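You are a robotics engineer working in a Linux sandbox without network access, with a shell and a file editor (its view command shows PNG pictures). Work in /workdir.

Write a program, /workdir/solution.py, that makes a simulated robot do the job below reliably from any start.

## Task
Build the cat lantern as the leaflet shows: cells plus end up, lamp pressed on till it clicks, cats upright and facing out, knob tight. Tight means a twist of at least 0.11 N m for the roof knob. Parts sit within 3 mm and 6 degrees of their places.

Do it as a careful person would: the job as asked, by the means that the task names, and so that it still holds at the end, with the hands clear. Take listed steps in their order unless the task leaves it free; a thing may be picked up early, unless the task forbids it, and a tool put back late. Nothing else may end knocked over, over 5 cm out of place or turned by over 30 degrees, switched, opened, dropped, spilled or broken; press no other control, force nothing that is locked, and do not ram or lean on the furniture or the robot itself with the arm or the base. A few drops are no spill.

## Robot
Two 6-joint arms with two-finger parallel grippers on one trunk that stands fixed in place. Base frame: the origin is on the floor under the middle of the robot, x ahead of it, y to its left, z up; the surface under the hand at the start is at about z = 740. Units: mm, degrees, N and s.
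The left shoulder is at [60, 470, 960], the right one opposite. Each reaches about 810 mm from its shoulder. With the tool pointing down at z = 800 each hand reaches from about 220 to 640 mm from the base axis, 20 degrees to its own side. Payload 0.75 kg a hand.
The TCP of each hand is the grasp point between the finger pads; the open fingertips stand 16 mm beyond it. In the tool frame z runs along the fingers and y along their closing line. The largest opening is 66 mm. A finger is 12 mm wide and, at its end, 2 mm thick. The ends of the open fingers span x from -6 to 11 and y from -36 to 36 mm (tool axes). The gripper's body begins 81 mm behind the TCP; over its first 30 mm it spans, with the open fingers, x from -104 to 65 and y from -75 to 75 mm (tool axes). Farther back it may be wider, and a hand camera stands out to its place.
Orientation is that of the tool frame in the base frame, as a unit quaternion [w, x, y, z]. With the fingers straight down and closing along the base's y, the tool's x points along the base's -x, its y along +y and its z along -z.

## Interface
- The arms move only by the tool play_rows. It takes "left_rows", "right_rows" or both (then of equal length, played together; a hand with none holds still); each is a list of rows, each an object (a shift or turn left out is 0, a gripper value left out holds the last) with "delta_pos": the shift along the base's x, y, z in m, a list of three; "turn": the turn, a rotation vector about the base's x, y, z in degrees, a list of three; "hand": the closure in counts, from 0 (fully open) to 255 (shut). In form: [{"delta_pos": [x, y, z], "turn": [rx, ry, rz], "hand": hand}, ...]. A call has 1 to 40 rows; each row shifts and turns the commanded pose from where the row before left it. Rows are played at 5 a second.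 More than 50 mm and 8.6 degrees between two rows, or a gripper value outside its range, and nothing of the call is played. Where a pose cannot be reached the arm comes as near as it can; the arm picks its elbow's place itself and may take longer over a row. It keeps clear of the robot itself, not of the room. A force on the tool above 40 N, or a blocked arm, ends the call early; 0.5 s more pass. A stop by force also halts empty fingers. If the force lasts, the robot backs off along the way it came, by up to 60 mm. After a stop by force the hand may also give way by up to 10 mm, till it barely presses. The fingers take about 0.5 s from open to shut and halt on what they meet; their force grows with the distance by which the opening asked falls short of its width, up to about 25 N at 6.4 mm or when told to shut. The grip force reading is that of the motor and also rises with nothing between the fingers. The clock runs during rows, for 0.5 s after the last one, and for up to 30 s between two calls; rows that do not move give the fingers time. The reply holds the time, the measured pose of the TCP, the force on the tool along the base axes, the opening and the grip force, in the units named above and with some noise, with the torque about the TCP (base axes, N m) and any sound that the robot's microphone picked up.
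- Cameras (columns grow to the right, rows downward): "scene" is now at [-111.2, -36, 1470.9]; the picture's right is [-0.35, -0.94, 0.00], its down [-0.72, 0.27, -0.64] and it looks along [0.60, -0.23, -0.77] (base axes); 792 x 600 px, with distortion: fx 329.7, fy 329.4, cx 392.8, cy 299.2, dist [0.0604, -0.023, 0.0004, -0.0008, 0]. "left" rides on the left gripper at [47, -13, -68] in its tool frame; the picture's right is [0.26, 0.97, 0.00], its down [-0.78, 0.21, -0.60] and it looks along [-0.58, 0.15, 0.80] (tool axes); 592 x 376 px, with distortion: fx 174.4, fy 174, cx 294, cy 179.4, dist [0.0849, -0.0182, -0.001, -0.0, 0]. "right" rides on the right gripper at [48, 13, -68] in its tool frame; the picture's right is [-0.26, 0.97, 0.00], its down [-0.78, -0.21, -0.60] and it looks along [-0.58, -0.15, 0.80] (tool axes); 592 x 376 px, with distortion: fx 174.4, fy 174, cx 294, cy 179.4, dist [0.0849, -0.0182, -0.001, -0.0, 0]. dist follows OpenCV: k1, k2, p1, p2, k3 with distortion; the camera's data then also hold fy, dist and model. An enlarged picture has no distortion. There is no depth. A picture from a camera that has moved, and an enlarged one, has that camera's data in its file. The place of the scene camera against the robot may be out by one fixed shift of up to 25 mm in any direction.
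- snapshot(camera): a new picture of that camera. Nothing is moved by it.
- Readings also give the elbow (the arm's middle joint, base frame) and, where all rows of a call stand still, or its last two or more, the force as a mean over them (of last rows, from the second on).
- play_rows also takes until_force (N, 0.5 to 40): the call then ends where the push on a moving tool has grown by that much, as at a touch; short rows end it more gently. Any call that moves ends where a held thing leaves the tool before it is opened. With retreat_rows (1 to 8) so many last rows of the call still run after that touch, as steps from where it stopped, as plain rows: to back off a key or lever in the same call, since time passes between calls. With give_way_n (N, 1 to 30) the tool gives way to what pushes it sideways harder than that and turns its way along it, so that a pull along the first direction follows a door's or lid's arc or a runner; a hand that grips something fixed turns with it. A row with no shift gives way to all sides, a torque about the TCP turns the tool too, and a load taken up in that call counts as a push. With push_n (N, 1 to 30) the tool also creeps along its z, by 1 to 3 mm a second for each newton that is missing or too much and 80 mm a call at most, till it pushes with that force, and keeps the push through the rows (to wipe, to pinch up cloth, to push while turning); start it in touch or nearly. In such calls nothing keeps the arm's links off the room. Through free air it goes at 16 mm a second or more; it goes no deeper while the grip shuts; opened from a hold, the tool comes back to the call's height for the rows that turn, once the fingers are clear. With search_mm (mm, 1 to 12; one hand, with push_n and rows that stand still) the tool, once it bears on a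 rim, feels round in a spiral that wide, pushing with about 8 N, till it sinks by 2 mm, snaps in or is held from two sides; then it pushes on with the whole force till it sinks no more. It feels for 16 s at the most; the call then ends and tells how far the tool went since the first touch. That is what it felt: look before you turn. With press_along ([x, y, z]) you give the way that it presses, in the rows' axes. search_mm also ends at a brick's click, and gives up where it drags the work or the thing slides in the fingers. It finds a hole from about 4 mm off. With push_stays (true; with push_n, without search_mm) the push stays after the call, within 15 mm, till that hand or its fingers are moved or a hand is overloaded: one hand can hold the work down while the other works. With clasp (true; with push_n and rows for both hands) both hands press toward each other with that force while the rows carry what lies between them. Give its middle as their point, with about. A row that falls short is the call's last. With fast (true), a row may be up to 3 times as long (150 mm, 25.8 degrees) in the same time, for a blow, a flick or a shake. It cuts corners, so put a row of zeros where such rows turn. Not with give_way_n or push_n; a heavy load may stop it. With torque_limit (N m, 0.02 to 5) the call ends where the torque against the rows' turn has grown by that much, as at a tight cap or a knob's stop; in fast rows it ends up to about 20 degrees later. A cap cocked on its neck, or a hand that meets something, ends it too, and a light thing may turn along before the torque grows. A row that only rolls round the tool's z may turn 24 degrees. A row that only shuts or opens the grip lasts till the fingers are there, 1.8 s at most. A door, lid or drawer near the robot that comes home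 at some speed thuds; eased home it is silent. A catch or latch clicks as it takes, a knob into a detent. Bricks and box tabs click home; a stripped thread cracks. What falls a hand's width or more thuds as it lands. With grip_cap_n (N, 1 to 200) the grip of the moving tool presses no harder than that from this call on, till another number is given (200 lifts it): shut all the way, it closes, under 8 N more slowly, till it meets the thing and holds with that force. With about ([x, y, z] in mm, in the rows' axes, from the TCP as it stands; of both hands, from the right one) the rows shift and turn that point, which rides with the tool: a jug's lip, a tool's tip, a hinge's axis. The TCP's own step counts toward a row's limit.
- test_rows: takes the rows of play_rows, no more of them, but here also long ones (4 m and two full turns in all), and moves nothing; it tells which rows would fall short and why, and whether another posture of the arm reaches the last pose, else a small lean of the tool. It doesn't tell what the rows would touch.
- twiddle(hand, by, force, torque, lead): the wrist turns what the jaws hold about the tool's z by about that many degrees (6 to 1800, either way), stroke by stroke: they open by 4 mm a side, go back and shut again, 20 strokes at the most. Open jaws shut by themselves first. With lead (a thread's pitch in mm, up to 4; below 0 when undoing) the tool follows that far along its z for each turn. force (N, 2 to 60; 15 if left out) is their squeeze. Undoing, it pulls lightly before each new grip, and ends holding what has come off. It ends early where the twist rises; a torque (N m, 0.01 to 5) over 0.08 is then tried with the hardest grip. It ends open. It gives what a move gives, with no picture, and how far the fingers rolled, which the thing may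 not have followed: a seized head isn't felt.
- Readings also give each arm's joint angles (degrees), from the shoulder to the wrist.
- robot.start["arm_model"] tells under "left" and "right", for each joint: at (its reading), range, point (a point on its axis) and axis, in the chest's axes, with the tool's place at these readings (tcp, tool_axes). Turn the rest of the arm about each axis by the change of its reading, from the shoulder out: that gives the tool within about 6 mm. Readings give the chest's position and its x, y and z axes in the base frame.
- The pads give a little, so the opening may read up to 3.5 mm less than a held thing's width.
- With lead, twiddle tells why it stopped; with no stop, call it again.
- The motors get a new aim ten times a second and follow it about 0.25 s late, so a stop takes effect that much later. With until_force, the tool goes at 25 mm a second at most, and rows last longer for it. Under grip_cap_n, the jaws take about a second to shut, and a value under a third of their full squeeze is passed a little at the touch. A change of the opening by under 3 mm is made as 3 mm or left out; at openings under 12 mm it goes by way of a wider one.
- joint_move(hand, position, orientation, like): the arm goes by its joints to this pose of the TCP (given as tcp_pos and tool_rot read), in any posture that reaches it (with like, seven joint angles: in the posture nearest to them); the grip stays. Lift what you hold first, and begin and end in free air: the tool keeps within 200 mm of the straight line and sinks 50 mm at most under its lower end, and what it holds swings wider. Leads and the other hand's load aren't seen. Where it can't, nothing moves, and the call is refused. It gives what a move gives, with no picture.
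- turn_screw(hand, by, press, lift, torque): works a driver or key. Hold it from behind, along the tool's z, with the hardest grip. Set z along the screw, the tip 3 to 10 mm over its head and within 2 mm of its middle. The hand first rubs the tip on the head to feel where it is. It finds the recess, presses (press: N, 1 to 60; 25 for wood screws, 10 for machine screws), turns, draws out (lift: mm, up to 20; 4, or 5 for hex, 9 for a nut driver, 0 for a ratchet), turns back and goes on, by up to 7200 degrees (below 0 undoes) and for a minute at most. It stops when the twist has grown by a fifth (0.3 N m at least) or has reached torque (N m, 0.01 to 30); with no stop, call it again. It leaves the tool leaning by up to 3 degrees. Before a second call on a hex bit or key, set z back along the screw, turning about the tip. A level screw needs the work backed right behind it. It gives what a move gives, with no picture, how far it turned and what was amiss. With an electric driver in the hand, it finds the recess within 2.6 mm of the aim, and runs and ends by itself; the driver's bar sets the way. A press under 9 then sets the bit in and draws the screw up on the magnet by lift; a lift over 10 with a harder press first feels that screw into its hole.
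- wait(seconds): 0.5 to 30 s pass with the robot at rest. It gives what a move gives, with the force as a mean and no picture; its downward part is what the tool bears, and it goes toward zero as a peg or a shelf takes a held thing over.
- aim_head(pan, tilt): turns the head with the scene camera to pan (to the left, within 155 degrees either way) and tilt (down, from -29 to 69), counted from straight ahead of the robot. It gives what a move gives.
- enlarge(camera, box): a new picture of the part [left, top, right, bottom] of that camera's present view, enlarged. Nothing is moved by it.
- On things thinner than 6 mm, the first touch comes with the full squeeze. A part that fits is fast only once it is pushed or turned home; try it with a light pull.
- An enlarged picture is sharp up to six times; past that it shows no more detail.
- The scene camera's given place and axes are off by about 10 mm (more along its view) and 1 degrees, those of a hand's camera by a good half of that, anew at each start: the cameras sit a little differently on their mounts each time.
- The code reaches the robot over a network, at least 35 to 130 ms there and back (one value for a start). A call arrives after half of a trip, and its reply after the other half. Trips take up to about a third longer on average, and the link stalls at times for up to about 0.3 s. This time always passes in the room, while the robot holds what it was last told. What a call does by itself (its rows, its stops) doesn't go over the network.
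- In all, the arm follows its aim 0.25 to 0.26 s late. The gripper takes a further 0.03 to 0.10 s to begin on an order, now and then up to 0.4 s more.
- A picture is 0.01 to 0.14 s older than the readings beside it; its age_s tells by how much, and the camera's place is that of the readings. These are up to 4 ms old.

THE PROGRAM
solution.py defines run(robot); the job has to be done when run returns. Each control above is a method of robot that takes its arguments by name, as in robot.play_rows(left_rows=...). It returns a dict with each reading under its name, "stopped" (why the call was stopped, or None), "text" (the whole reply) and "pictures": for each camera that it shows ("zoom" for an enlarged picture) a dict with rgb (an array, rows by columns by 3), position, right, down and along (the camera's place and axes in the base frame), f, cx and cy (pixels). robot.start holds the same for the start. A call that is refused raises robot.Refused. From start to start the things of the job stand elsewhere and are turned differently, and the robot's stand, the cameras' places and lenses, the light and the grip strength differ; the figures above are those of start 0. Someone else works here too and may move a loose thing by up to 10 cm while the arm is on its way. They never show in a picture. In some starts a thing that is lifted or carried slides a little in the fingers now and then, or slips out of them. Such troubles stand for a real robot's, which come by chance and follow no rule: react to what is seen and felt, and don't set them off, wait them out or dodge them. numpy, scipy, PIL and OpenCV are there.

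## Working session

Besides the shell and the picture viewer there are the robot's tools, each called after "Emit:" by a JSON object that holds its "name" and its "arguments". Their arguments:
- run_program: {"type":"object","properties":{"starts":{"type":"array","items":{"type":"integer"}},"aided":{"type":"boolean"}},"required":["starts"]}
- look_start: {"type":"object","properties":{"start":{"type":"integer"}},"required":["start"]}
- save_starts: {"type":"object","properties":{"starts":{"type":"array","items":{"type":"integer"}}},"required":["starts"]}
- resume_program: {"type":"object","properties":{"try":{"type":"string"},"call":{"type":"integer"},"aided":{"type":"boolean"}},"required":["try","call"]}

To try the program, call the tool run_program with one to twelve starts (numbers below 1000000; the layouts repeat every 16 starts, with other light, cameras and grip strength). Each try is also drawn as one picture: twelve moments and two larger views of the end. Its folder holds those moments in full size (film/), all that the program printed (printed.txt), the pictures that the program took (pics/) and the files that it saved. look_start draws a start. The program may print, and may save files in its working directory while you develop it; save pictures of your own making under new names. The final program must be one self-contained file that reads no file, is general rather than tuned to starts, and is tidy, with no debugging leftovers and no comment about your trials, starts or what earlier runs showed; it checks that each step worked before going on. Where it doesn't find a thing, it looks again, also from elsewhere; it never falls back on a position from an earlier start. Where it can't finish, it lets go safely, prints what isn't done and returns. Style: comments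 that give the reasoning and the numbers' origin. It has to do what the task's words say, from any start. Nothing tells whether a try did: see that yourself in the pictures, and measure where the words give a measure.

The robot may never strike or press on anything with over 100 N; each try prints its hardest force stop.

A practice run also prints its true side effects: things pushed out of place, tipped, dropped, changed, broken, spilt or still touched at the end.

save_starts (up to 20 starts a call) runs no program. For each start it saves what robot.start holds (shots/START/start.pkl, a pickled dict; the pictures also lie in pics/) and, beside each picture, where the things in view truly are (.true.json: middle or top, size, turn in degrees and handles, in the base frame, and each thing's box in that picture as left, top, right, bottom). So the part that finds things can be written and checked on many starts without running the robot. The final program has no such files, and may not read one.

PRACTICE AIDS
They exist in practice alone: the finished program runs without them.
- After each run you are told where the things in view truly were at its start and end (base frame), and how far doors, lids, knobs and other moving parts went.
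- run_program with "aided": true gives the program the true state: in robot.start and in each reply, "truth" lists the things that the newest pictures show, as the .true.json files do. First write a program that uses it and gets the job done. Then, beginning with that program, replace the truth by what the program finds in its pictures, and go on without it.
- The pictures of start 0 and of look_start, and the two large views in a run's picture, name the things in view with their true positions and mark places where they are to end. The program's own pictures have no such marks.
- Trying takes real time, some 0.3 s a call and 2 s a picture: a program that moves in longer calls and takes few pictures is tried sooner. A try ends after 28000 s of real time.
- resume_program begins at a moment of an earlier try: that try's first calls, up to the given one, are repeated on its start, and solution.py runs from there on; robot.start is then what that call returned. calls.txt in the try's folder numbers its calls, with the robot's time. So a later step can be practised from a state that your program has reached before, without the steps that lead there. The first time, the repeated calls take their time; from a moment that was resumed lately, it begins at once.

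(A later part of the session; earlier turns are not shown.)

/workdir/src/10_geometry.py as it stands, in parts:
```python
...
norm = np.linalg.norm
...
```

```bash
cd /workdir && python - <<'E'
import re,glob
import numpy as np
for f in sorted(glob.glob('runs/01[89]_start*/out.txt')+glob.glob('runs/020_start*/out.txt')):
    held=False; out=[]
    for l in open(f):
        if 'gripped' in l: held=True; first=True
        if 'SEATED' in l or 'SET DOWN' in l or 'CHOSE' in l: held=False
        if 'measure' in l:
            v=np.array(re.findall(r'\[([^\]]*)\]',l)[-1].split(),float)
            if len(v)==6 and (np.linalg.norm(v[:3])>3.2 or np.linalg.norm(v[3:5])>4):
                out.append(('H ' if held else 'F ')+l.split()[1]+' '+l.split()[3]+' '+str(np.round(v,0).astype(int).tolist()))
        if 'not where it was' in l: out.append(l.split()[1]+' LOST '+l.split()[4])
    print(f.split('/')[1],'; '.join(out)[:420])
E
```

```text
018_start32 F #664 panel [0, -2, -1, -3, 3, -3]
018_start33 F #259 diffuser [-3, -6, 0, -4, -4, 0]; #259 LOST diffuser
018_start34 
018_start35 
018_start36 H #469 post [-3, 0, 2, 0, 1, 0]; H #1748 knob [3, 0, 3, 1, -12, 0]
018_start37 
018_start39 F #814 knob [5, 3, 0, 0, 0, -1]; F #817 knob [9, -5, 8, -2, 8, 3]; #817 LOST knob
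018_start40 H #316 diffuser [0, 0, 1, 3, -7, 0]; H #321 diffuser [0, 0, -1, -3, 7, 1]; H #1049 knob [1, -1, -3, 0, 0, 0]; H #1117 knob [0, 1, -4, 0, 0, 0]
018_start42 H #913 knob [-1, 1, -3, 0, 0, 0]; H #1017 knob [0, 0, -4, 0, 0, 0]; H #1072 knob [2, 2, -1, 0, 1, 0]
018_start43 
018_start45 
018_start46 
019_start49 H #238 lamp [-1, -1, 0, -5, 3, 2]; H #314 diffuser [-1, 2, -4, 0, 0, 0]
019_start50 H #1091 knob [1, -1, 4, 4, 1, 0]; H #1120 knob [-2, 1, -3, 2, 1, 0]; H #1149 knob [0, -4, 0, 4, 0, 0]; H #1164 knob [0, 1, -5, 0, 0, 0]; H #1206 knob [-1, 0, -8, 0, 0, 1]; H #1235 knob [-3, 3, -1, -2, -1, 0]; H #1424 knob [0, 1, -5, -2, 2, 0]; H #1436 knob [1, 1, -7, 0, 0, 0]; H #1459 knob [-1, -1, 3, 1, 0, 0]
019_start51 H #140 cell [-1, -1, 5, 1, 0, 0]; F #310 post [2, -1, 2, 1, -12, 0]; F #314 post [3, 1, 1, -2, 0, -1]; H #419 post [2, 4, 0, 2, -1, 0]; H #454 post [-3, -3, 0, -4, 3, 0]; H #524 post [-3, -3, 0, -3, 3, 1]; H #539 post [-3, -3, 0, -3, 3, 0]; H #768 post [-4, -4, 0, -2, 2, 0]; H #771 post [-4, -4, 0, -2, 2, 0]
019_start52 
019_start53 
019_start54 H #303 diffuser [0, 0, 0, 6, -7, 1]; F #776 panel [3, 0, 0, 0, 0, 0]
019_start57 
019_start59 F #118 cell [12, -2, -8, 0, 1, -1]; F #178 cell [0, 5, -3, 7, -1, 0]; #178 LOST cell; H #566 panel [0, -2, 2, -4, 0, 0]; H #585 panel [0, 4, 1, 3, 0, 0]; H #606 panel [0, -4, 1, -4, 0, 0]; H #617 panel [0, 6, -2, 4, 0, 0]; H #667 panel [0, 4, -2, 4, 0, 0]; H #672 panel [0, -6, 2, -6, 0, 0]; H #677 panel [0, 11, -3, 12, -1, 1]
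019_start60 H #80 cell [1, 3, 0, 4, -1, -1]; H #100 cell [0, 0, 3, 0, 0, 0]; H #269 lamp [-1, -2, 0, -6, 4, 0]; H #292 lamp [-1, -1, 0, -5, 5, 0]; H #792 panel [0, 0, 4, -1, 0, 0]; H #805 panel [1, 1, -5, 0, -1, 1]; H #1045 knob [-1, 0, -3, 0, 0, 0]; H #1070 knob [0, -1, -4, 0, 0, 0]; H #1264 knob [1, 1, 4, 0, 3, 0]; H #1305 knob [-1, 0, -4, 0, 3, 0]; H #1322 knob [0, 2, -7, 0, 0, 0]; H #1336 knob [-1, 1, -5, 0, 0, 0]; H #1370 k
019_start61 H #434 post [3, 2, 0, 1, -2, 0]; H #620 panel [-1, 2, -6, 3, 0, 0]; H #997 knob [-1, 3, -3, 0, 0, 0]
019_start62 H #194 lamp [0, 0, -7, 1, -1, 1]; H #483 panel [0, 7, 1, 7, 0, 0]; F #877 knob [12, 14, -1, 0, 5, 5]; #877 LOST knob
019_start63 H #461 panel [0, 1, -4, 1, 0, 0]; H #864 knob [1, 2, -2, 0, 0, 0]; H #892 knob [0, 1, -4, 0, 0, 0]; H #1044 knob [-2, -1, -3, 0, 0, 0]; H #1075 knob [2, 4, -1, -2, 0, 0]; H #1117 knob [-1, 1, -6, -2, 0, 0]; H #1145 knob [-2, -1, -2, 0, 0, 0]; H #1179 knob [-3, -3, -2, 4, -3, 1]; H #1194 knob [1, 1, -3, -1, 0, 0]; H #1248 knob [2, 1, -3, 0, 0, 0]
020_start64 F #978 panel [-3, -1, 0, 0, 5, 0]; H #1257 roof [0, 0, -9, -1, -1, 0]
020_start65 
020_start66 
020_start67 H #205 lamp [-3, -1, -3, -2, 7, -1]; H #490 panel [1, 5, -2, 4, 0, 0]; H #782 roof [0, 0, -7, 0, 0, 0]
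020_start68 
020_start71 
020_start72 H #567 panel [0, -1, -4, 0, 0, -1]; H #718 panel [-2, 2, 2, -1, 1, -1]; F #724 panel [2, 2, -2, 0, -1, 0]; H #736 panel [0, -3, 1, 1, 0, 0]
020_start74 H #88 cell [0, 1, 4, 2, 0, 2]; F #94 cell [0, -1, -4, -2, 0, 4]; H #222 lamp [1, 0, 0, 0, -5, 0]
020_start75 H #475 post [4, 3, 0, 2, -3, 0]; H #755 panel [-1, -4, 0, -3, 1, 0]; H #967 panel [-1, 2, 3, 1, 0, 0]
020_start76 H #97 cell [1, 0, 4, 0, -2, 1]; F #103 cell [-1, 0, -3, 1, 2, -1]; H #519 panel [0, -4, 0, 0, 0, 0]; H #538 panel [0, 3, 2, 0, 0, 0]
020_start77 H #530 panel [0, -2, -4, -1, 0, 0]; H #572 panel [1, -2, 3, -1, 0, 0]; #875 LOST knob
020_start79 
```

```bash
cd /workdir && cat src/50_room.py src/65_planning.py
```

```text
# ---------------------------------------------------------------- keeping clear

def sprinkled(shape, gap):
    """Points all over a shape, about gap mm apart."""
    points = []
    for a, b, c in shape.triangles:
        steps = np.linspace(0, 1, int(2 * max(norm(b - a), norm(c - a), norm(c - b)) / gap) + 2)
        u, v = (w[np.add.outer(steps, steps) < 1.001, None] for w in np.meshgrid(steps, steps))
        points.append(a + u * (b - a) + v * (c - a))
    points = np.concatenate([shape.triangles.reshape(-1, 3), *points])
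    return points[np.unique(np.floor(points / gap), axis=0, return_index=True)[1]]


TIP_POINTS = sprinkled(FINGERS[0], 3)
TIP_POINTS = TIP_POINTS[TIP_POINTS[:, 2] > -16]
ROOT_POINTS = sprinkled(FINGERS[0], 8)
ROOT_POINTS = ROOT_POINTS[ROOT_POINTS[:, 2] < -14]
PALM_POINTS = {side: sprinkled(shape, 12) for side, shape in PALMS.items()}
FOREARM_POINTS = sprinkled(LOWER_ARM, 22)


def hand_points(side, width):
    """Points on the fingers' ends, on their roots and on the rest of the hand."""
    pairs = [np.r_[p + Y * width / 2, p * [1, -1, 1] - Y * width / 2] for p in (TIP_POINTS, ROOT_POINTS)]
    return [*pairs, PALM_POINTS[side]]


class Room:
    """The height of what stands on the table, in tenths of a mm on a millimetre grid in the board's frame."""

    CORNER, SIZE = np.array([-480, -760]), (900, 1520)

    def __init__(self, things):
        heights = np.full(self.SIZE[::-1], 10 * TABLE_Z, np.int16)
        triangles = np.concatenate([carry(t.place(), t.shape.triangles) for t in things])
        triangles = triangles[np.cross(triangles[:, 1] - triangles[:, 0], triangles[:, 2] - triangles[:, 0])[:, 2] > 1e-6]
        spots = np.round((triangles[..., :2] - self.CORNER) * 16).astype(np.int32)
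        tops = triangles[..., 2].max(1)
        for k in np.argsort(tops):
            cv2.fillConvexPoly(heights, spots[k], round(10 * tops[k]), cv2.LINE_8, 4)
        self.grown = {0: heights}

    def height(self, points, margin=0):
        """The greatest height within margin mm of each point."""
        if margin not in self.grown:
            less = max(m for m in self.grown if m < margin)
            disc = cv2.getStructuringElement(cv2.MORPH_ELLIPSE, (2 * (margin - less) + 1,) * 2)
            self.grown[margin] = cv2.dilate(self.grown[less], disc)
        u, v = (np.clip((points[..., k] - self.CORNER[k] + 0.5).astype(np.int32), 0, self.SIZE[k] - 1) for k in (0, 1))
        return self.grown[margin][v, u] / np.float32(10)

    def clear(self, poses, points, margin):
        """For each pose, whether these points of its frame stay margin mm beside everything, or half that over it."""
        poses = poses.astype(np.float32)
        placed = np.float32(points) @ poses[:, :3, :3].transpose(0, 2, 1) + poses[:, None, :3, 3]
        return (placed[..., 2] > self.height(placed, margin) + margin / 2).all(1)

    def takes_hand(self, poses, side, width, margins):
        """For each tool pose, whether the fingers' ends, their roots and the palm keep their margins."""
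        good = np.ones(len(poses), bool)
        for points, margin in zip(hand_points(side, width), margins):
            good[good] = self.clear(poses[good], points, margin)
        return good
# ---------------------------------------------------------------- choosing grips
# The kit lies mostly on the left and the lantern on the right, and with the tool upright
# neither arm reaches both.  So every grip is rated for each arm where a part lies and where it
# belongs.  If no one grip serves for both, the part is set down on the way and taken anew, or
# passed from hand to hand.

GAP = 12             # the open fingers are this much wider than the part
BACK = 40            # the fingers come and go by this much along their length
PASSING = 6          # what passing a part costs, against about 1 for leaning the tool by 30 degrees
RELAY = 3.5          # what setting it down and taking it anew costs
LEAD = 1.25          # the pitch of the knob's thread, as on any M8 stud


def opened(width):
    """Openings under 12 mm are reached by way of wider ones, so they are not asked for."""
    return np.clip(width + GAP, 15, WIDEST)


def strain(arm, q):
    """What a posture costs: joints near their ends, a twisted wrist, and having failed in it before.

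    As the elbow straightens from about 58 degrees, the soft joints hold the tool ever less well.
    """
    slack = room_in_joints(q)
    cost = (np.maximum(10 - slack, 0) ** 2 / 40 + np.maximum(58 - q[..., 2], 0) ** 2 / 70
            + (np.abs(q[..., 3]) + np.abs(q[..., 5])) / 300
            + sum(4 * (np.abs(q - failed).max(-1) < 15) for failed in arm.shunned))
    return np.where(slack > 0, cost, np.inf)


def effort(arm, room, poses, widths, moves):
    """What it costs to work at each of these tool poses; infinite where the arm cannot.

    moves lists the way there and back as (rise, mm back along the tool, whether the hand is open).
    """
    shape, poses = poses.shape[:-2], poses.reshape(-1, 4, 4)
    widths = np.broadcast_to(widths, shape).ravel()
    legs = [shifted(poses @ at(z=-back), Z * rise) for rise, back, _ in moves]
    q = np.array([arm.joints(leg) for leg in legs])
    cost = strain(arm, q).max(0) + (angle_between(poses[:, :3, 2], -Z) / 30) ** 2
    # Near a straight wrist a short move would whirl the forearm round.
    cost[np.ptp(q, axis=0).max(1) > 40] = np.inf
    good = np.isfinite(cost)
    for margins, fine in (((1, 2, 5), np.inf), ((2, 4, 8), 8), ((3, 6, 12), 1.5), ((5, 9, 16), 0.7)):
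        for leg, joints, (_, _, is_open) in zip(legs, q, moves):
            for width in np.unique(widths):
                mine = good & (widths == width)
                good[mine] = room.takes_hand(leg[mine], arm.side, opened(width) if is_open else width, margins)
            good[good] = room.clear(leg[good] @ arm.wrist(joints[good]), FOREARM_POINTS, 16)
        cost[~good] += fine
    return cost.reshape(shape)


def headroom(kind, T, room):
    """How far a part must rise from a pose to be 8 mm clear of everything."""
    points = carry(T, kind.points)
    return max(20, (room.height(points, 8) - points[:, 2]).max() + 8)


def pick_efforts(arm, room, part):
    """The cost of taking a part, for each of its grips and each turn that maps it on itself."""
    kind = part.kind
    rise = headroom(kind, part.T, room)
    moves = [(0, 0, True), (0, BACK / 2, True), (0, BACK, True), (rise / 2, 0, False), (rise, 0, False)]
    return effort(arm, room, part.T @ kind.turns @ kind.grips[:, None], kind.widths[:, None], moves) + kind.costs[:, None]


def letting_down(rise, drop):
    return [(rise, 0, False), ((rise + drop) / 2, 0, False), (drop, 0, True), (drop, BACK / 2, True), (drop, BACK, True)]


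def place_efforts(arm, room, kind, seat, grips, widths):
    """The cost of seating a part, for each of these grips, each turn and each height of letting go."""
    rise = max(headroom(kind, seat, room), kind.entry + 8)
    poses = seat @ kind.turns @ grips[:, None]
    return np.stack([effort(arm, room, poses, np.reshape(widths, (-1, 1)), letting_down(rise, kind.proud + drop))
                     + drop / 10 for drop in kind.drops], -1)


def parking(bench, kind):
    """Two free spots on the board where a part can stand, as near to both shoulders as may be."""
    x, y = np.array([BOARD_X, BOARD_Y]) - 6 - kind.shape.high[:2].max()
    spots = np.array([at(a, b) for a in np.arange(-x, x, 15) for b in np.arange(-y, y, 15)])
    spots = spots[bench.room().clear(spots, kind.points * [1, 1, 0] + Z * 11, 20)]
    found = []
    for spot in sorted(spots, key=lambda T: max(norm((T - arm.stand)[:2, 3]) for arm in bench.arms)):
        if len(found) < 2 and all(norm(spot - other) > 60 for other in found):
            found.append(spot)
    return found


def best_of(costs):
    """The least cost in a table, and where it stands."""
    return (costs.min(), np.unravel_index(costs.argmin(), costs.shape)) if costs.size else (np.inf, None)


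def hands_apart(other, T, side, width):
    """The least distance from a hand to the points of another.  The palm's points lie far apart, so it needs more."""
    tips, roots, palm = hand_points(side, width)
    gaps = other.query(carry(T, np.concatenate([tips, roots, palm])), distance_upper_bound=22)[0]
    return (np.minimum(gaps, 22) - np.repeat([0, 4, 12], [len(tips), len(roots), len(palm)])).min()


class Ways:
    """What it costs to bring a part to one seat from any grip, with up to two passes."""

    def __init__(self, bench, kind, seat, room, spots=()):
        self.bench, self.kind, self.seat, self.known = bench, kind, seat, {}
        direct = {arm: place_efforts(arm, room, kind, seat, kind.grips, kind.widths).min((1, 2)) + kind.costs
                  for arm in bench.arms}
        self.spots, self.room = spots, room if spots else None
        self.onward = [RELAY + min((pick_efforts(arm, room, Part(kind, spot)).min(1) + direct[arm]).min() for arm in direct)
                       for spot in spots]
        for arm in direct:
            relayed = self.relay(arm, kind.grips, kind.widths).min((0, 2), initial=np.inf)
            direct[arm] = np.minimum(direct[arm], relayed + kind.costs)
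        # A first guess at the passes: two hands need about a right angle between them.
        axes = (kind.turns @ kind.grips[:, None])[..., :3, 2]
        apart = np.einsum('ik,jtk->ijt', axes[:, 0], axes).min(2)
        passing = np.where(apart < 0.6, PASSING + 1.5 * (1 + apart) ** 2, np.inf)
        self.hoped = [direct]
        for _ in range(2):
            self.hoped.append({arm: np.minimum(direct[arm], (passing + self.hoped[-1][bench.other(arm)]).min(1))
                               for arm in direct})

    def relay(self, arm, grips, widths):
        """The cost of going on by way of each spot, for each of these grips and each turn."""
        costs = [effort(arm, self.room, spot @ self.kind.turns @ grips[:, None], np.reshape(widths, (-1, 1)),
                        letting_down(25, 0)) + onward for spot, onward in zip(self.spots, self.onward)]
        return np.reshape(costs, (-1, len(grips), self.kind.folds))

    def cost(self, arm, g, passes=2):
        """The cost from holding a part by its grip number g."""
        if (arm, g, passes) not in self.known:
            cost = self.hoped[0][arm][g]
            if self.hoped[passes][arm][g] < cost:
                cost = min(cost, self.meeting(arm, self.kind.grips[g], self.kind.widths[g], passes - 1)[0])
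            self.known[arm, g, passes] = cost
        return self.known[arm, g, passes]

    def meeting(self, giver, grip, width, more=1):
        """The best pass, with so many more to follow at most: cost, giver's tool pose, taker's grip and width."""
        bench, kind, taker = self.bench, self.kind, self.bench.other(giver)
        turns = kind.turns[::1 + kind.folds // 24]
        grips = (turns @ kind.grips[:, None]).reshape(-1, 4, 4)
        hoped = np.repeat(self.hoped[more][taker], len(turns))
        near = np.flatnonzero(np.isfinite(hoped) & (grips[:, :3, 2] @ grip[:3, 2] < 0.6))
        grips, hoped, numbers = grips[near], hoped[near], near // len(turns)
        # The hands meet midway between the shoulders, each from its own side, at any spin about that line.
        across = unit(grips[:, :3, 2] - grip[:3, 2]) * giver.sign
        side = unit(np.cross(across, grips[:, :3, 2] + grip[:3, 2] + 0.01 * grip[:3, 0]))
        middle = (grips[:, :3] @ [*PINCH, 1] + carry(grip, PINCH)) / 2
        spins = pose([-70, bench.deck.T[1, 3], 200], about(1, np.arange(0, 360, 20)))
        places = spins @ inv(pose(middle, np.stack([side, across, np.cross(side, across)], -1)))[:, None]
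        tools = {giver: places @ grip, taker: places @ grips[:, None]}
        postures = sum(strain(arm, arm.joints(T)) + strain(arm, arm.joints(T @ at(z=-BACK))) / 2
                       + np.maximum(T[..., 2, 2], 0) * 4 for arm, T in tools.items())
        costs = PASSING + postures.min(1, initial=np.inf) / 2
        hand = [cKDTree(carry(grip, np.concatenate(hand_points(giver.side, w)))) for w in (width, opened(width))]
        room, best = bench.room(), (np.inf,)
        for k in np.argsort(costs + hoped):
            if costs[k] + hoped[k] >= best[0]:
                break
            # First the taker's open hand comes, then the giver's opens and goes.
            gap, held, spin = 9, kind.widths[numbers[k]], postures[k].argmin()
            for given, G, w in ((0, grips[k], held), (0, grips[k], opened(held)), (1, grips[k], held),
                                (0, grips[k] @ at(z=-15), opened(held)), (1, shifted(grips[k], 15 * grip[:3, 2]), held)):
                gap = min(gap, hands_apart(hand[given], G, taker.side, w)) if gap > 2 else gap
            cost = costs[k] + (9 - gap) ** 2 / 8
            if gap > 2 and cost + hoped[k] < best[0] and all(
                    room.takes_hand(T[k, spin, None], arm.side, WIDEST, (20, 20, 20))[0] for arm, T in tools.items()):
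                cost += self.cost(taker, numbers[k], more)
                if cost < best[0]:
                    best = (cost, tools[giver][k, spin], grips[k], held)
        return best


def in_order(bench, kind, seats):
    """The ways to some seats, in an order that leaves the hand room at all of them.

    It is found backward: the last seat is the one that is easiest with all the others filled.
    """
    seats, ordered = list(seats), []
    spare = [p for p in bench.parts if p.kind is kind and p.seat is None]
    while seats:
        ways = [Ways(bench, kind, seat, bench.room(spare * (not ordered), [
            Part(kind, other) for other in seats if other is not seat])) for seat in seats]
        last = np.argmin([min(costs.min() for costs in w.hoped[0].values()) for w in ways])
        ordered.insert(0, ways[last])
        del seats[last]
    return ordered


def choose(bench, ordered):
    """The part to take for the first of these seats, the arm, the grip and its width."""
    ways, kind = ordered[0], ordered[0].kind
    parts = [p for p in bench.parts if p.kind is kind and p.seat is None]
    parts = [p for p in parts if p.astray] or parts
    # A part that is hemmed in now may be free later, so the later seats count on room all round.
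    room = bench.room(parts)
    later = np.array([[min(*((costs[arm].min(1) + w.hoped[2][arm]).min() for arm in costs), 50) for w in ordered]
                      for costs in ({arm: pick_efforts(arm, room, p) for arm in bench.arms} for p in parts)])[:, 1:]
    options = []
    for k, part in enumerate(parts):
        rest, room = np.delete(later, k, 0), bench.room([part])
        rest = rest[linear_sum_assignment(rest)].sum()
        for arm in bench.arms:
            options += [(rest + costs.min(), part, arm, g, costs.argmin())
                        for g, costs in enumerate(pick_efforts(arm, room, part))]
    best = (np.inf,)
    for cost, part, arm, g, t in sorted(options, key=lambda o: o[0] + ways.hoped[2][o[2]][o[3]]):
        if cost + ways.hoped[2][arm][g] >= best[0] or len(ways.known) > 60 and np.isfinite(best[0]):
            break
        if cost + ways.cost(arm, g) < best[0]:
            best = (cost + ways.cost(arm, g), part, arm, kind.turns[t] @ kind.grips[g], kind.widths[g])
    if len(best) == 1:
        raise Trouble(f'no hand can bring a {kind.name} to its place')
    return best[1:]


def screwed(T, axis, angles):
    """A pose, carried along the knob's thread by these angles.  Below 0 they screw the knob on."""
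    return pose(axis + Z * angles[:, None] * LEAD / 360, about(2, angles)) @ pose(-axis) @ T


def stroke(arm, axis, T, way):
    """Joint readings that take the tool from a pose round the knob's axis, as far as the arm works well.

    A leaning tool swings the wrist out and in.  Near a straight elbow, friction would turn that
    into a rise that lifts the loose roof; so the elbow then has to stay more bent.
    """
    q = arm.joints(screwed(T, axis, np.arange(0, 321, 8) * way))
    bent = q[1:, 2] > 42 + min(angle_between(T[:3, 2], -Z), 13)
    good = bent & (room_in_joints(q[1:]) > 5) & (np.abs(np.diff(q, axis=0)).max(1) < 20)
    return q[1:1 + np.argmin(np.r_[good, False])]


def best_stroke(bench, knob, way, short):
    """The arm and the grip that turn the knob farthest or, for a short turn, that stir shoulder and elbow least."""
    def merit(arm, grip):
        T = knob.T @ grip
        path = np.r_[[arm.joints(T)], stroke(arm, knob.T[:3, 3], T, way)]
        if len(path) < 5:
            return -np.inf
        gain = -2 * np.ptp(path[:3, 1:3], axis=0).max() if short else len(path)
        return gain - angle_between(T[:3, 2], -Z) / 4 - (strain(arm, path[0]) + strain(arm, arm.joints(T @ at(z=-BACK)))) / 4

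    grips = pinches(KNOB_RIM, 0, (0, -8, 8, -16, 16, -25, 25, -35, 35), range(0, 360, 5))
    best = max(((arm, grip) for arm in bench.arms for grip, _, _ in grips), key=lambda option: merit(*option))
    if np.isinf(merit(*best)):
        raise Trouble('no hand can turn the knob')
    return best
```

```bash
cd /workdir && cat src/55_finding.py; cat dev/state.py; cat dev/x3.py | head -30
```

```text
# ---------------------------------------------------------------- finding loose parts
# Edges that no known thing explains mark the spots.  There each way that a part can lie is
# tried against the edges, and the best guesses are fitted and checked for their colours.

SEARCHED = (-250, 185, -480, 540)     # the table's near part, from its edge to the leaflet: x, x, y, y
# How far light and shade move a colour: its brightness, red against green and green against
# blue, as logarithms.  The cells' glossy blue mirrors the wood, and the diffuser glows.
SHADING = {BLUE: (0.5, 0.3, 0.33), WHITE: (0.3, 0.08, 0.12), AMBER: (0.35, 0.2, 0.25), GOLD: (0.4, 0.12, 0.2),
           BROWN: (0.25, 0.1, 0.14), YELLOW: (0.3, 0.1, 0.2), CREAM: (0.3, 0.08, 0.13), BLACK: (0.5, 0.15, 0.2),
           ORANGE: (0.3, 0.15, 0.2)}


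def doubt_at(part, shift, angle):
    """A part's covariance from deviations along and about the board's axes, at the part's middle."""
    J = transfer(inv(pose(part.middle())) @ part.place())
    return J @ spread(shift, angle) @ J.T


def sightings(views, part, most=3):
    """The views that show a part largest."""
    sizes = [v.f / carry(inv(v.camera.place()), part.middle())[2] * v.inside(v.project(part.middle()), -10) for v in views]
    return [views[k] for k in np.argsort(sizes)[::-1][:most] if sizes[k] > 0]


def hues(rgb):
    level = np.log(np.asarray(rgb, float) + 12)
    return np.stack([level.mean(-1), level[..., 0] - level[..., 1], level[..., 1] - level[..., 2]], -1)


def shown(view, spots, thing, others):
    """Which of these pixels show the thing, and the colours that it has there."""
    triangles, owners = view.surfaces([thing] + [t for t in others if t is not thing] + view.covers)
    owners = np.r_[owners, [[-1, 0]]][view.cast(triangles, spots)[1]]
    mine = owners[:, 0] == 0
    return spots[mine], thing.shape.colours[owners[mine, 1]]


def note_light(view, board, others):
    """Notes the colour of a view's light, which the board's wood shows."""
    spots = np.stack(np.meshgrid(np.arange(8, view.size[0], 16), np.arange(8, view.size[1], 16)), -1).reshape(-1, 2)
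    spots, colours = shown(view, spots, board, others)
    spots = spots[(colours == WOOD).all(1)]
    if len(spots) >= 20:
        view.light = hues(np.percentile(view.read(view.smooth, spots), 60, axis=0)) - hues(WOOD)
    return view


def colour_match(views, part, others):
    """How well the pictures have the part's colours where it should show: 0 to 1."""
    misses = {}
    for view in views:
        corners = view.project(carry(part.place(), part.points[::5]))
        spots = np.stack(np.meshgrid(*np.linspace(corners.min(0), corners.max(0), 22).T), -1).reshape(-1, 2)
        spots, colours = shown(view, spots[view.inside(spots)], part, others)
        for colour, leeway in SHADING.items():
            mine = spots[(colours == colour).all(1)]
            if len(mine) > 5:
                miss = (np.median(hues(view.read(view.smooth, mine)), 0) - view.light - hues(colour)) / leeway
                misses.setdefault(colour, []).append(miss @ miss)
    return np.exp(-np.mean([np.median(m) for m in misses.values()]) / 12) if misses else 0


def stray_spots(view, known):
    """Pixels round which a view has many edges that the known things do not explain."""
    view.edge_distances()
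    explained = cv2.dilate(view.covered(view.covers), np.ones((9, 9), np.uint8))
    for spot in np.round(Outline(view, known, [], most=20000).pixels).astype(int):
        cv2.circle(explained, tuple(spot.tolist()), 4, 1, -1)
    v, u = np.nonzero(view.found & (explained == 0))
    slope = norm(np.hypot(view.gx[v, u], view.gy[v, u]), axis=1)
    ground = view.on_level(np.c_[u, v], 10)
    mm = carry(inv(view.camera.place()), ground)[:, 2] / view.f
    x0, x1, y0, y1 = SEARCHED
    length = np.histogram2d(ground[:, 0], ground[:, 1], [np.arange(x0, x1, 3), np.arange(y0, y1, 3)],
                            weights=np.clip(mm, 0, 1.5) * slope / (slope + 8 * view.faint))[0]
    length = cv2.GaussianBlur(length.astype(np.float32), (0, 0), 2.7) * 46
    spots = []
    while length.max() > 4 and len(spots) < 60:
        i, j = np.unravel_index(length.argmax(), length.shape)
        spots.append(view.project([x0 + 3 * i + 1.5, y0 + 3 * j + 1.5, 10]))
        cv2.circle(length, (int(j), int(i)), 6, 0, -1)
    return spots


def coloured(view, spot, kind):
    """Whether one of a kind's colours shows within 15 mm of a pixel."""
    grid = np.stack(np.meshgrid(*[np.arange(-15, 16, 2)] * 2, 0), -1).reshape(-1, 3)
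    seen = hues(view.read(view.smooth, view.project(view.on_level(spot, 10) + grid))) - view.light
    return any((norm((seen - hues(colour)) / leeway, axis=1) < 1.7).mean() > 0.03
               for colour, leeway in SHADING.items() if (kind.shape.colours == colour).all(1).any())


def guesses(kind, view, spot):
    """The ways that a part of this kind can lie under a pixel: level, or leaning on the board's edge."""
    near = 6 + 0.8 * kind.shape.radius
    for R in kind.rests:
        turned = (kind.points - kind.shape.middle) @ R.T
        for level, lean in ((0, 0), (TABLE_Z, 0), (TABLE_Z, 16), (TABLE_Z, 34)):
            middle = view.on_level(spot, level - turned[:, 2].min())
            beyond = np.abs(middle[:2]) - [BOARD_X, BOARD_Y]
            if lean:
                sides = np.flatnonzero((np.abs(beyond) < near) & (beyond.max() < near) & (R[2, 2] > 0.9))
                tilts = [turn(np.cross(Z, np.eye(3)[k] * np.sign(middle[k])) * lean) for k in sides]
            else:
                tilts = [np.eye(3)] if (beyond.max() > -5 if level else beyond.max() < near) else []
            for tilt in tilts:
                middle = view.on_level(spot, level - (turned @ tilt[2]).min())
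                part = Part(kind, pose(middle, tilt @ R) @ pose(-kind.shape.middle))
                rocking = 6 if lean else 0.7 if abs(R[2, 2]) > 0.99 else 3
                part.cov = doubt_at(part, (2, 2, 2 if lean else 0.3), (rocking, rocking, 6))
                yield part


def slid_to_edges(part, view):
    """Slides a guess over the table to where its outline fits best; returns how much that stands out."""
    outline = Outline(view, [part], [], most=45, whole=True)
    if len(outline.pixels) < 12:
        return 0
    middle = part.middle()
    scale = view.f / carry(inv(view.camera.place()), middle)[2]
    step = max(1, round(1.1 * scale))
    reach = int(min(0.7 * part.shape.radius + 4, 26) * scale / step)
    offsets = np.arange(-reach, reach + 1) * step
    way = np.round(np.arctan2(outline.normal[:, 1], outline.normal[:, 0]) * 8 / np.pi).astype(int) % 8
    u, v = (np.clip(outline.pixels[:, k, None].astype(int) + offsets, 0, view.size[k] - 1) for k in (0, 1))
    near = view.edge_distances()[way[:, None, None], v[:, :, None], u[:, None]] / 4 / max(1.3, 1.1 * scale)
    score = (1 / (1 + near * near)).mean(0)
    i, j = np.unravel_index(score.argmax(), score.shape)
    part.T = shifted(part.T, view.on_level(view.project(middle) + offsets[[j, i]], middle[2]) - middle)
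    return score.max() - score.mean()


def rests(part, room, slack):
    """Whether a part could lie there, give or take slack mm: inside nothing, and borne under its middle."""
    points = carry(part.place(), part.points)
    if (points[:, 2] < room.height(points) - slack).mean() > 0.1:
        return False
    borne = points[points[:, 2] < room.height(points, 2) + slack, :2] - part.middle()[:2]
    return len(borne) > 0 and max(borne.min(0).max(), -borne.max(0).min()) < 3 + slack


def overlap(part, other):
    gaps = cKDTree(carry(other.place(), other.points)).query(carry(part.place(), part.points))[0]
    return (gaps < 3).mean() > 0.1


def rating(part, views, known):
    """Fits a guess to some views, and tells how well they bear it out: 0 to 1."""
    agree, count, _ = fit(views, [part], [part], known)
    #dbg part.note=(agree,count,colour_match(views, part, known))
    # Few edge points may agree by chance, so they count for less.
    return agree * count / (count + 40) * colour_match(views, part, known)


def identify(wanted, searched, views, known, room, hints):
    """Guesses at parts of the wanted kinds, in the searched views and at the hints.

    Returns them with their ratings by all the views, the best first.
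    """
    spots = [(view, spot) for view in searched for spot in stray_spots(view, known)]
    rated = []
    for hint in hints:
        # A post can spin in its holder.
        for yaw in (0, 30, 60, -30) if hint.kind is POSTS else (0,):
            part = Part(hint.kind, hint.T @ at(yaw=yaw))
            part.cov = hint.cov
            rated.append((rating(part, sightings(views, part), known), part))
    for kind in dict.fromkeys(wanted):
        slid = [(slid_to_edges(part, view), part, view) for view, spot in spots if coloured(view, spot, kind)
                for part in guesses(kind, view, spot)]
        tried = []
        for _, part, view in sorted(slid, key=lambda guess: -guess[0])[:300]:
            first = np.r_[part.middle(), 15 * part.T[:3, 2]]
            if any(norm(first - other) < 3 for other in tried) or not rests(part, room, 6):
                continue
            if colour_match([view], part, known) < 0.4:
                continue
            tried.append(first)
            seen = rating(part, [view] + sightings([v for v in views if v is not view], part, 2), known)
            # Most parts stand upright.
            rated.append((seen * rests(part, room, 2.5) * (1 if part.T[2, 2] > 0.7 else 0.95), part))
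            if len(tried) >= 8 + 4 * wanted.count(kind):
                break
    return sorted(rated, key=lambda guess: -guess[0])

# ---- dev: state snapshots for resume_program
import pickle, base64, zlib
def slim(start):
    s={a:b for a,b in start.items() if a!='pictures'}
    s['pictures']={a:dict({x:y for x,y in p.items() if x!='rgb'},shape=np.shape(p['rgb'])) for a,p in start['pictures'].items()}
    return s
def dump_state(b):
    return pickle.loads(pickle.dumps(dict(start=slim(b.robot.start),eye=b.eye.T,deck=b.deck.T,leaflet=(b.leaflet.T,b.leaflet.shape is LEAFLET),
        arms=[{k:v for k,v in a.__dict__.items() if isinstance(v,(np.ndarray,float,int)) or k=='sightings'} for a in b.arms],
        parts=[(p.kind.name,{k:v for k,v in p.__dict__.items() if k not in('kind','shape','points','parent')},[a.tool for a in b.arms].index(p.parent) if p.parent else None) for p in b.parts])))
def load_state(b,s):
    b.eye.T,b.deck.T,b.surveyed=s['eye'],s['deck'],True
    b.leaflet=Frame(s['leaflet'][0],shape=LEAFLET if s['leaflet'][1] else WEDGE)
    for a,d in zip(b.arms,s['arms']): a.__dict__.update(d); a.update()
    K={k.name:k for k,_ in STEPS}; b.parts=[]
    for name,d,held in s['parts']:
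        p=Part(K[name],d['T']); p.__dict__.update(d); p.parent=None if held is None else b.arms[held].tool; b.parts.append(p)
def fat(start):
    for p in start['pictures'].values(): p['rgb']=np.zeros(p['shape'],np.uint8)
    return start
KNOBS.drops=(6,)
def roll(arm,deg,step,**kw):
    n=int(np.ceil(abs(deg)/step)); z=arm.sent[:3,2]; q0=arm.q[5]
    r=arm.robot.play_rows(**{arm.side+'_rows':[{'turn':(z*deg/n).tolist()}]*n},**kw); arm.read(r)
    if r['stopped']: arm.lose_track()
    else: arm.sent=arm.sent@at(yaw=deg)
    tz=np.array(r[arm.side+'_torque'])@arm.reading(r)[:3,2]
    dbg('roll',deg,'went %.1f'%(arm.q[5]-q0),'lag %.2f'%(joints_for(arm.sent)[5]-arm.q[5]),'tz %.3f'%tz,arm.tool.T[:3,3],arm.force,arm.width,r[arm.side+'_finger_force'],r['stopped'],[x for x in r['text'].split('\n') if 'heard' in x])
    return r
def try_knob(self,arm,part,seat):
    b=self.bench
    dbg('knob at',part.place()[:3,3],arm.force)
    self.let_go(arm,part); part.seat=shifted(seat,Z*6); part.cov=spread(1,2); b.measure(arm,part); dbg('knob',part.T[:3,3])
    arm,T=self.come_upon(part,Z*(17.5+11),26.8)
    q=arm.joints(T); T=T@at(yaw=-140-q[5])
    b.travel(arm,arm.joints(T@at(z=-BACK)))
    def centre():
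        part.cov=spread((.7,.7,1),1); b.measure(arm,part); dbg('KNOB',part.T[:3,3])
        return pose(carry(part.T,Z*28.5),T[:3,:3])
    G=centre(); arm.slide(G@at(z=-12),8)
    for k in range(12):
        for _ in range(4):
            arm.slide(G,4); m=change_of(G,arm.tool.T)
            if norm(m[:2])<.8 and abs(m[2])<1.5: break
        dbg('centred',m)
        arm.grip(0); r=roll(arm,280,8,torque_limit=0.1)
        if r['stopped']: break
        arm.grip(38); roll(arm,-280,23); G=centre()
    r=arm.robot.wait(seconds=1); dbg(r[arm.side+'_torque'])
    arm.grip(38); roll(arm,-140-arm.q[5],23); G=centre(); arm.slide(G,4)
```

```bash
cd /workdir && ls -d runs/*/pics | tr '\n' ' '; ls runs/020_start64/pics | wc -l; ls runs/020_start64/pics | head -5; cat dev/ld.py; cat dev/collect.py; cat dev/all.py; df -h /workdir | tail -1
```

```text
runs/002_start0/pics runs/018_start32/pics runs/018_start36/pics runs/018_start39/pics runs/018_start40/pics runs/018_start42/pics runs/019_start49/pics runs/019_start50/pics runs/019_start51/pics runs/019_start52/pics runs/019_start53/pics runs/019_start54/pics runs/019_start57/pics runs/019_start59/pics runs/019_start60/pics runs/019_start61/pics runs/019_start62/pics runs/019_start63/pics runs/020_start64/pics runs/020_start65/pics runs/020_start66/pics runs/020_start67/pics runs/020_start68/pics runs/020_start71/pics runs/020_start72/pics runs/020_start74/pics runs/020_start75/pics runs/020_start76/pics runs/020_start77/pics runs/020_start79/pics 1434
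000_left.json
000_left.png
000_right.json
000_right.png
000_scene.json
from bundle import *
import k as K
def load(run):
    L=pickle.load(open(f'/workdir/runs/{run}/log.pkl','rb'))
    for l in L:
        if 'pic' in l and l['pic']['rgb'].ndim<3: l['pic']['rgb']=cv2.imdecode(l['pic']['rgb'],1)
    return L
def rq(l,h): return K.ik(h,l['r'][h+'_tcp_pos'],K.q2R(l['r'][h+'_tool_rot']))
np.set_printoptions(precision=3,suppress=True,linewidth=200)
exec(open('/workdir/src/20_shapes.py').read())
def static():
    return [Frame(at(),shape=BASE),Frame(at(),shape=BOARD),Frame(at(*FRAME_REST),shape=FRAME)]+[Frame(at(*p,1,-90),shape=POST) for p in POST_HOLDERS]+[Frame(at(*p,.3)@pose(R=turn(Y*2.3)),shape=PANEL) for p in PANEL_RACKS]
# collect.py RUN CALL : replays runs/RUN from the fill that begins at CALL, and saves each measure's views and poses to keep/m_RUN.pkl
import sys,glob,pickle,re,os,cv2
d=glob.glob('/workdir/runs/'+sys.argv[1])[0]; N=int(sys.argv[2]); END=int(sys.argv[3]) if len(sys.argv)>3 else 99999
src=open(d+'/solution.py').read().split('# ---- dev harness')[0]
exec(src); exec(open('/workdir/dev/state.py').read()); ALL=[]
def dbg(*a): pass
def keep(*a): pass
def mark(b): pass
L=pickle.load(open(d+'/log.pkl','rb')); files=sorted(glob.glob(d+'/pics/*_zoom.png'),key=lambda f:int(f.split('/')[-1].split('_')[0]))
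class R:
    start=L[0][2]; n=N; k=sum(l[0]=='enlarge' for l in L[:N+1]); Refused=KeyError
    def __getattr__(s,name):
        def g(**k):
            s.n+=1; nm,kk,r=L[s.n]
            if s.n>END: raise SystemExit
            if nm!=name: print('differs at',s.n,k,kk); raise SystemExit
            if name=='enlarge': r=dict(r,pictures={'zoom':dict(r['pictures']['zoom'],rgb=cv2.imread(files[s.k])[...,::-1].copy())}); s.k+=1
            return r
        return g
r=R(); S=pickle.load(open(d+'/states.pkl','rb'))[N]; M=[]
Builder.survey=lambda self: load_state(self.bench,S)
look=Bench.look; seen=[]
def lk(self,*a,**k): v=look(self,*a,**k); v.png=cv2.imencode('.png',cv2.imread(files[r.k-1])[...,::-1])[1]; seen.append(v); return v
Bench.look=lk; meas=Bench.measure
def ms(self,arm,part,bearers=(),focus=None):
    seen.clear(); a=meas(self,arm,part,bearers,focus)
    M.append(dict(n=r.n,agree=a,side=arm.side,held=part.parent is arm.tool,kind=part.kind.name,tool=arm.tool.T,width=arm.width,forearm=arm.forearm.T,part=self.parts.index(part),
        parts=[(p.kind.name,p.place()) for p in self.parts],
        views=[dict(png=v.png,f=v.f,cx=v.centre[0],cy=v.centre[1],cam=v.camera.place(),scene=v.camera is not arm.camera) for v in seen]))
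    seen.clear(); return a
Bench.measure=ms
try: run(r)
finally: pickle.dump(M,open('/workdir/keep/m_%s.pkl'%sys.argv[1],'wb')); print(len(M),r.n)
import glob,pickle,time,json,sys,os,re
ALL=[]
def dbg(*a): pass
def keep(*a): pass
for _f in sorted(glob.glob('/workdir/src/*.py')): exec(compile(re.sub(r'(?m)^(\s*)#dbg ',r'\1',open(_f).read()),_f,'exec'))
np.set_printoptions(precision=2,suppress=True,linewidth=200)
def load(run):
    L=pickle.load(open(f'/workdir/runs/{run}/log.pkl','rb'))
    for l in L:
        if 'pic' in l and l['pic']['rgb'].ndim<3: l['pic']['rgb']=cv2.imdecode(l['pic']['rgb'],1)
    return L
def static():
    return [Frame(at(),shape=BOARD),Frame(at(),shape=BASE),Frame(at(*FRAME_REST),shape=FRAME)]+[Frame(at(*p,1,-90),shape=POST) for p in POST_HOLDERS]+[Frame(at(*p,.3)@pose(R=turn(Y*2.3)),shape=PANEL) for p in PANEL_RACKS]
def overlay(v,things,others=(),sc=1,title=''):
    im=cv2.resize(v.smooth,None,fx=sc,fy=sc,interpolation=cv2.INTER_CUBIC)
    o=Outline(v,list(things),list(others),most=3000); ok=o.agreement()
    for q,a in zip(o.pixels,ok):
        cv2.circle(im,tuple(np.round(((q+.5)*sc-.5)*8).astype(int)),6,(0,255,0) if a else (255,0,255),-1,cv2.LINE_AA,3)
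    cv2.putText(im,title,(3,14),0,.5,(0,255,255),1)
    return im
def sheet(ims,out='/workdir/pics/a.png',cols=3):
    h=max(i.shape[0] for i in ims); w=max(i.shape[1] for i in ims)
    W=np.zeros((h*((len(ims)+cols-1)//cols),w*cols,3),'u1')
    for k,i in enumerate(ims): W[k//cols*h:k//cols*h+i.shape[0],k%cols*w:k%cols*w+i.shape[1]]=i
    cv2.imwrite(out,W[...,::-1])
class Fake:
    def __init__(s,n): s.start=pickle.load(open(f'/workdir/shots/{n}/start.pkl','rb'))
POST00={0:(382,42),1:(482,-8),2:(482,42),3:(432,92),4:(482,42),5:(382,-58),6:(482,-8),7:(432,-108),8:(432,42),9:(382,-58),10:(382,92),11:(432,-8),12:(432,92),13:(432,-8),14:(482,-58),15:(432,92)}
def origin(n): return np.array([POST00[n%16][0]+8,POST00[n%16][1]-122,754.])
def rundir(run):
    return (glob.glob(f'/workdir/keep/{run}*')+glob.glob(f'/workdir/runs/{run}*'))[0]
class Log:
    def __init__(s,run):
        s.d=rundir(run); s.all=pickle.load(open(s.d+'/log.pkl','rb')); s.start=s.all[0][2]
        s.calls=[l for l in s.all if l[0]!='note']; s.notes=[l[1] for l in s.all if l[0]=='note']
    def pic(s,n):
        k=sum(c[0]=='enlarge' for c in s.calls[:n]); f=sorted(glob.glob(s.d+'/pics/*_zoom.png'),key=lambda f:int(f.split('/')[-1].split('_')[0]))[k]
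        p=s.calls[n][2]['pictures']['zoom']; return dict(p,rgb=cv2.imread(f)[...,::-1].copy())
def survey(n):
    """scene views, hand views (frozen), truth of survey run of layout n"""
    L=Log('0[01][089]_start%d'%(16+n)); S=[]; H=[]
    for k in L.notes:
        v=View(L.pic(k['n']),Frame(k['cam'])); v.n=k['n']
        v.covers=[Frame(k['deck'],shape=DECK)]
        for T,w,F,side in zip(k['tools'],k['widths'],k['forearms'],('right','left')):
            v.covers+=[Frame(T@at(y=s*w/2),shape=f) for f,s in zip(FINGERS,(1,-1))]+[Frame(T,shape=PALMS[side]),Frame(F,shape=LOWER_ARM)]
        (S if k['tag']=='scene' else H).append(v)
    tr={(t['name'],tuple(t['centre'])):t for k in L.notes for t in L.calls[k['n']][2].get('truth',[]) if 'centre' in t}
    return S,H,list(tr.values()),L
/dev/vda        252G   12G   70G  14% /
```

```bash
cd /workdir && sed -i 's/def ms(self,arm,part,bearers=(),focus=None):/def ms(self,arm,part,guesses,bearers=(),focus=None):/; s/a=meas(self,arm,part,bearers,focus)/a=meas(self,arm,part,guesses,bearers,focus)/' dev/collect.py && sed -i "s/M.append(dict(n=r.n,agree=a,/M.append(dict(bodies=[[b.place() for b in x.body] for x in self.arms],deck=self.deck.T,inhand=part.parent is not None,n=r.n,agree=a,/" dev/collect.py && ls runs/020_start64/solution.py && for s in 64 65 66 67 68 71 72 74 75 76 77 79; do a=$(grep -m1 "CHOSE post" runs/020_start$s/out.txt | sed -E 's/.*#([0-9]+) .*/\1/'); b=$(grep -m1 "CHOSE panel" runs/020_start$s/out.txt | sed -E 's/.*#([0-9]+) .*/\1/'); echo 020_start$s $a $b; done > /tmp/jobs.txt; cat /tmp/jobs.txt; cd dev; time (cat /tmp/jobs.txt | OMP_NUM_THREADS=1 OPENBLAS_NUM_THREADS=1 xargs -P2 -L1 python collect.py 2>&1 | tail -30)
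```

```text
runs/020_start64/solution.py
020_start64 289 932
020_start65 310 510
020_start66 293 515
020_start67 271 471
020_start68 304 515
020_start71 256 452
020_start72 298 514
020_start74 291 497
020_start75 304 521
020_start76 282 482
020_start77 273 479
020_start79 236 444
30 511
34 516
84 933
30 472
31 516
30 453
32 515
31 498
33 522
30 483
31 480
31 445
real	5m28.388s
user	10m12.936s
sys	0m9.438s
```

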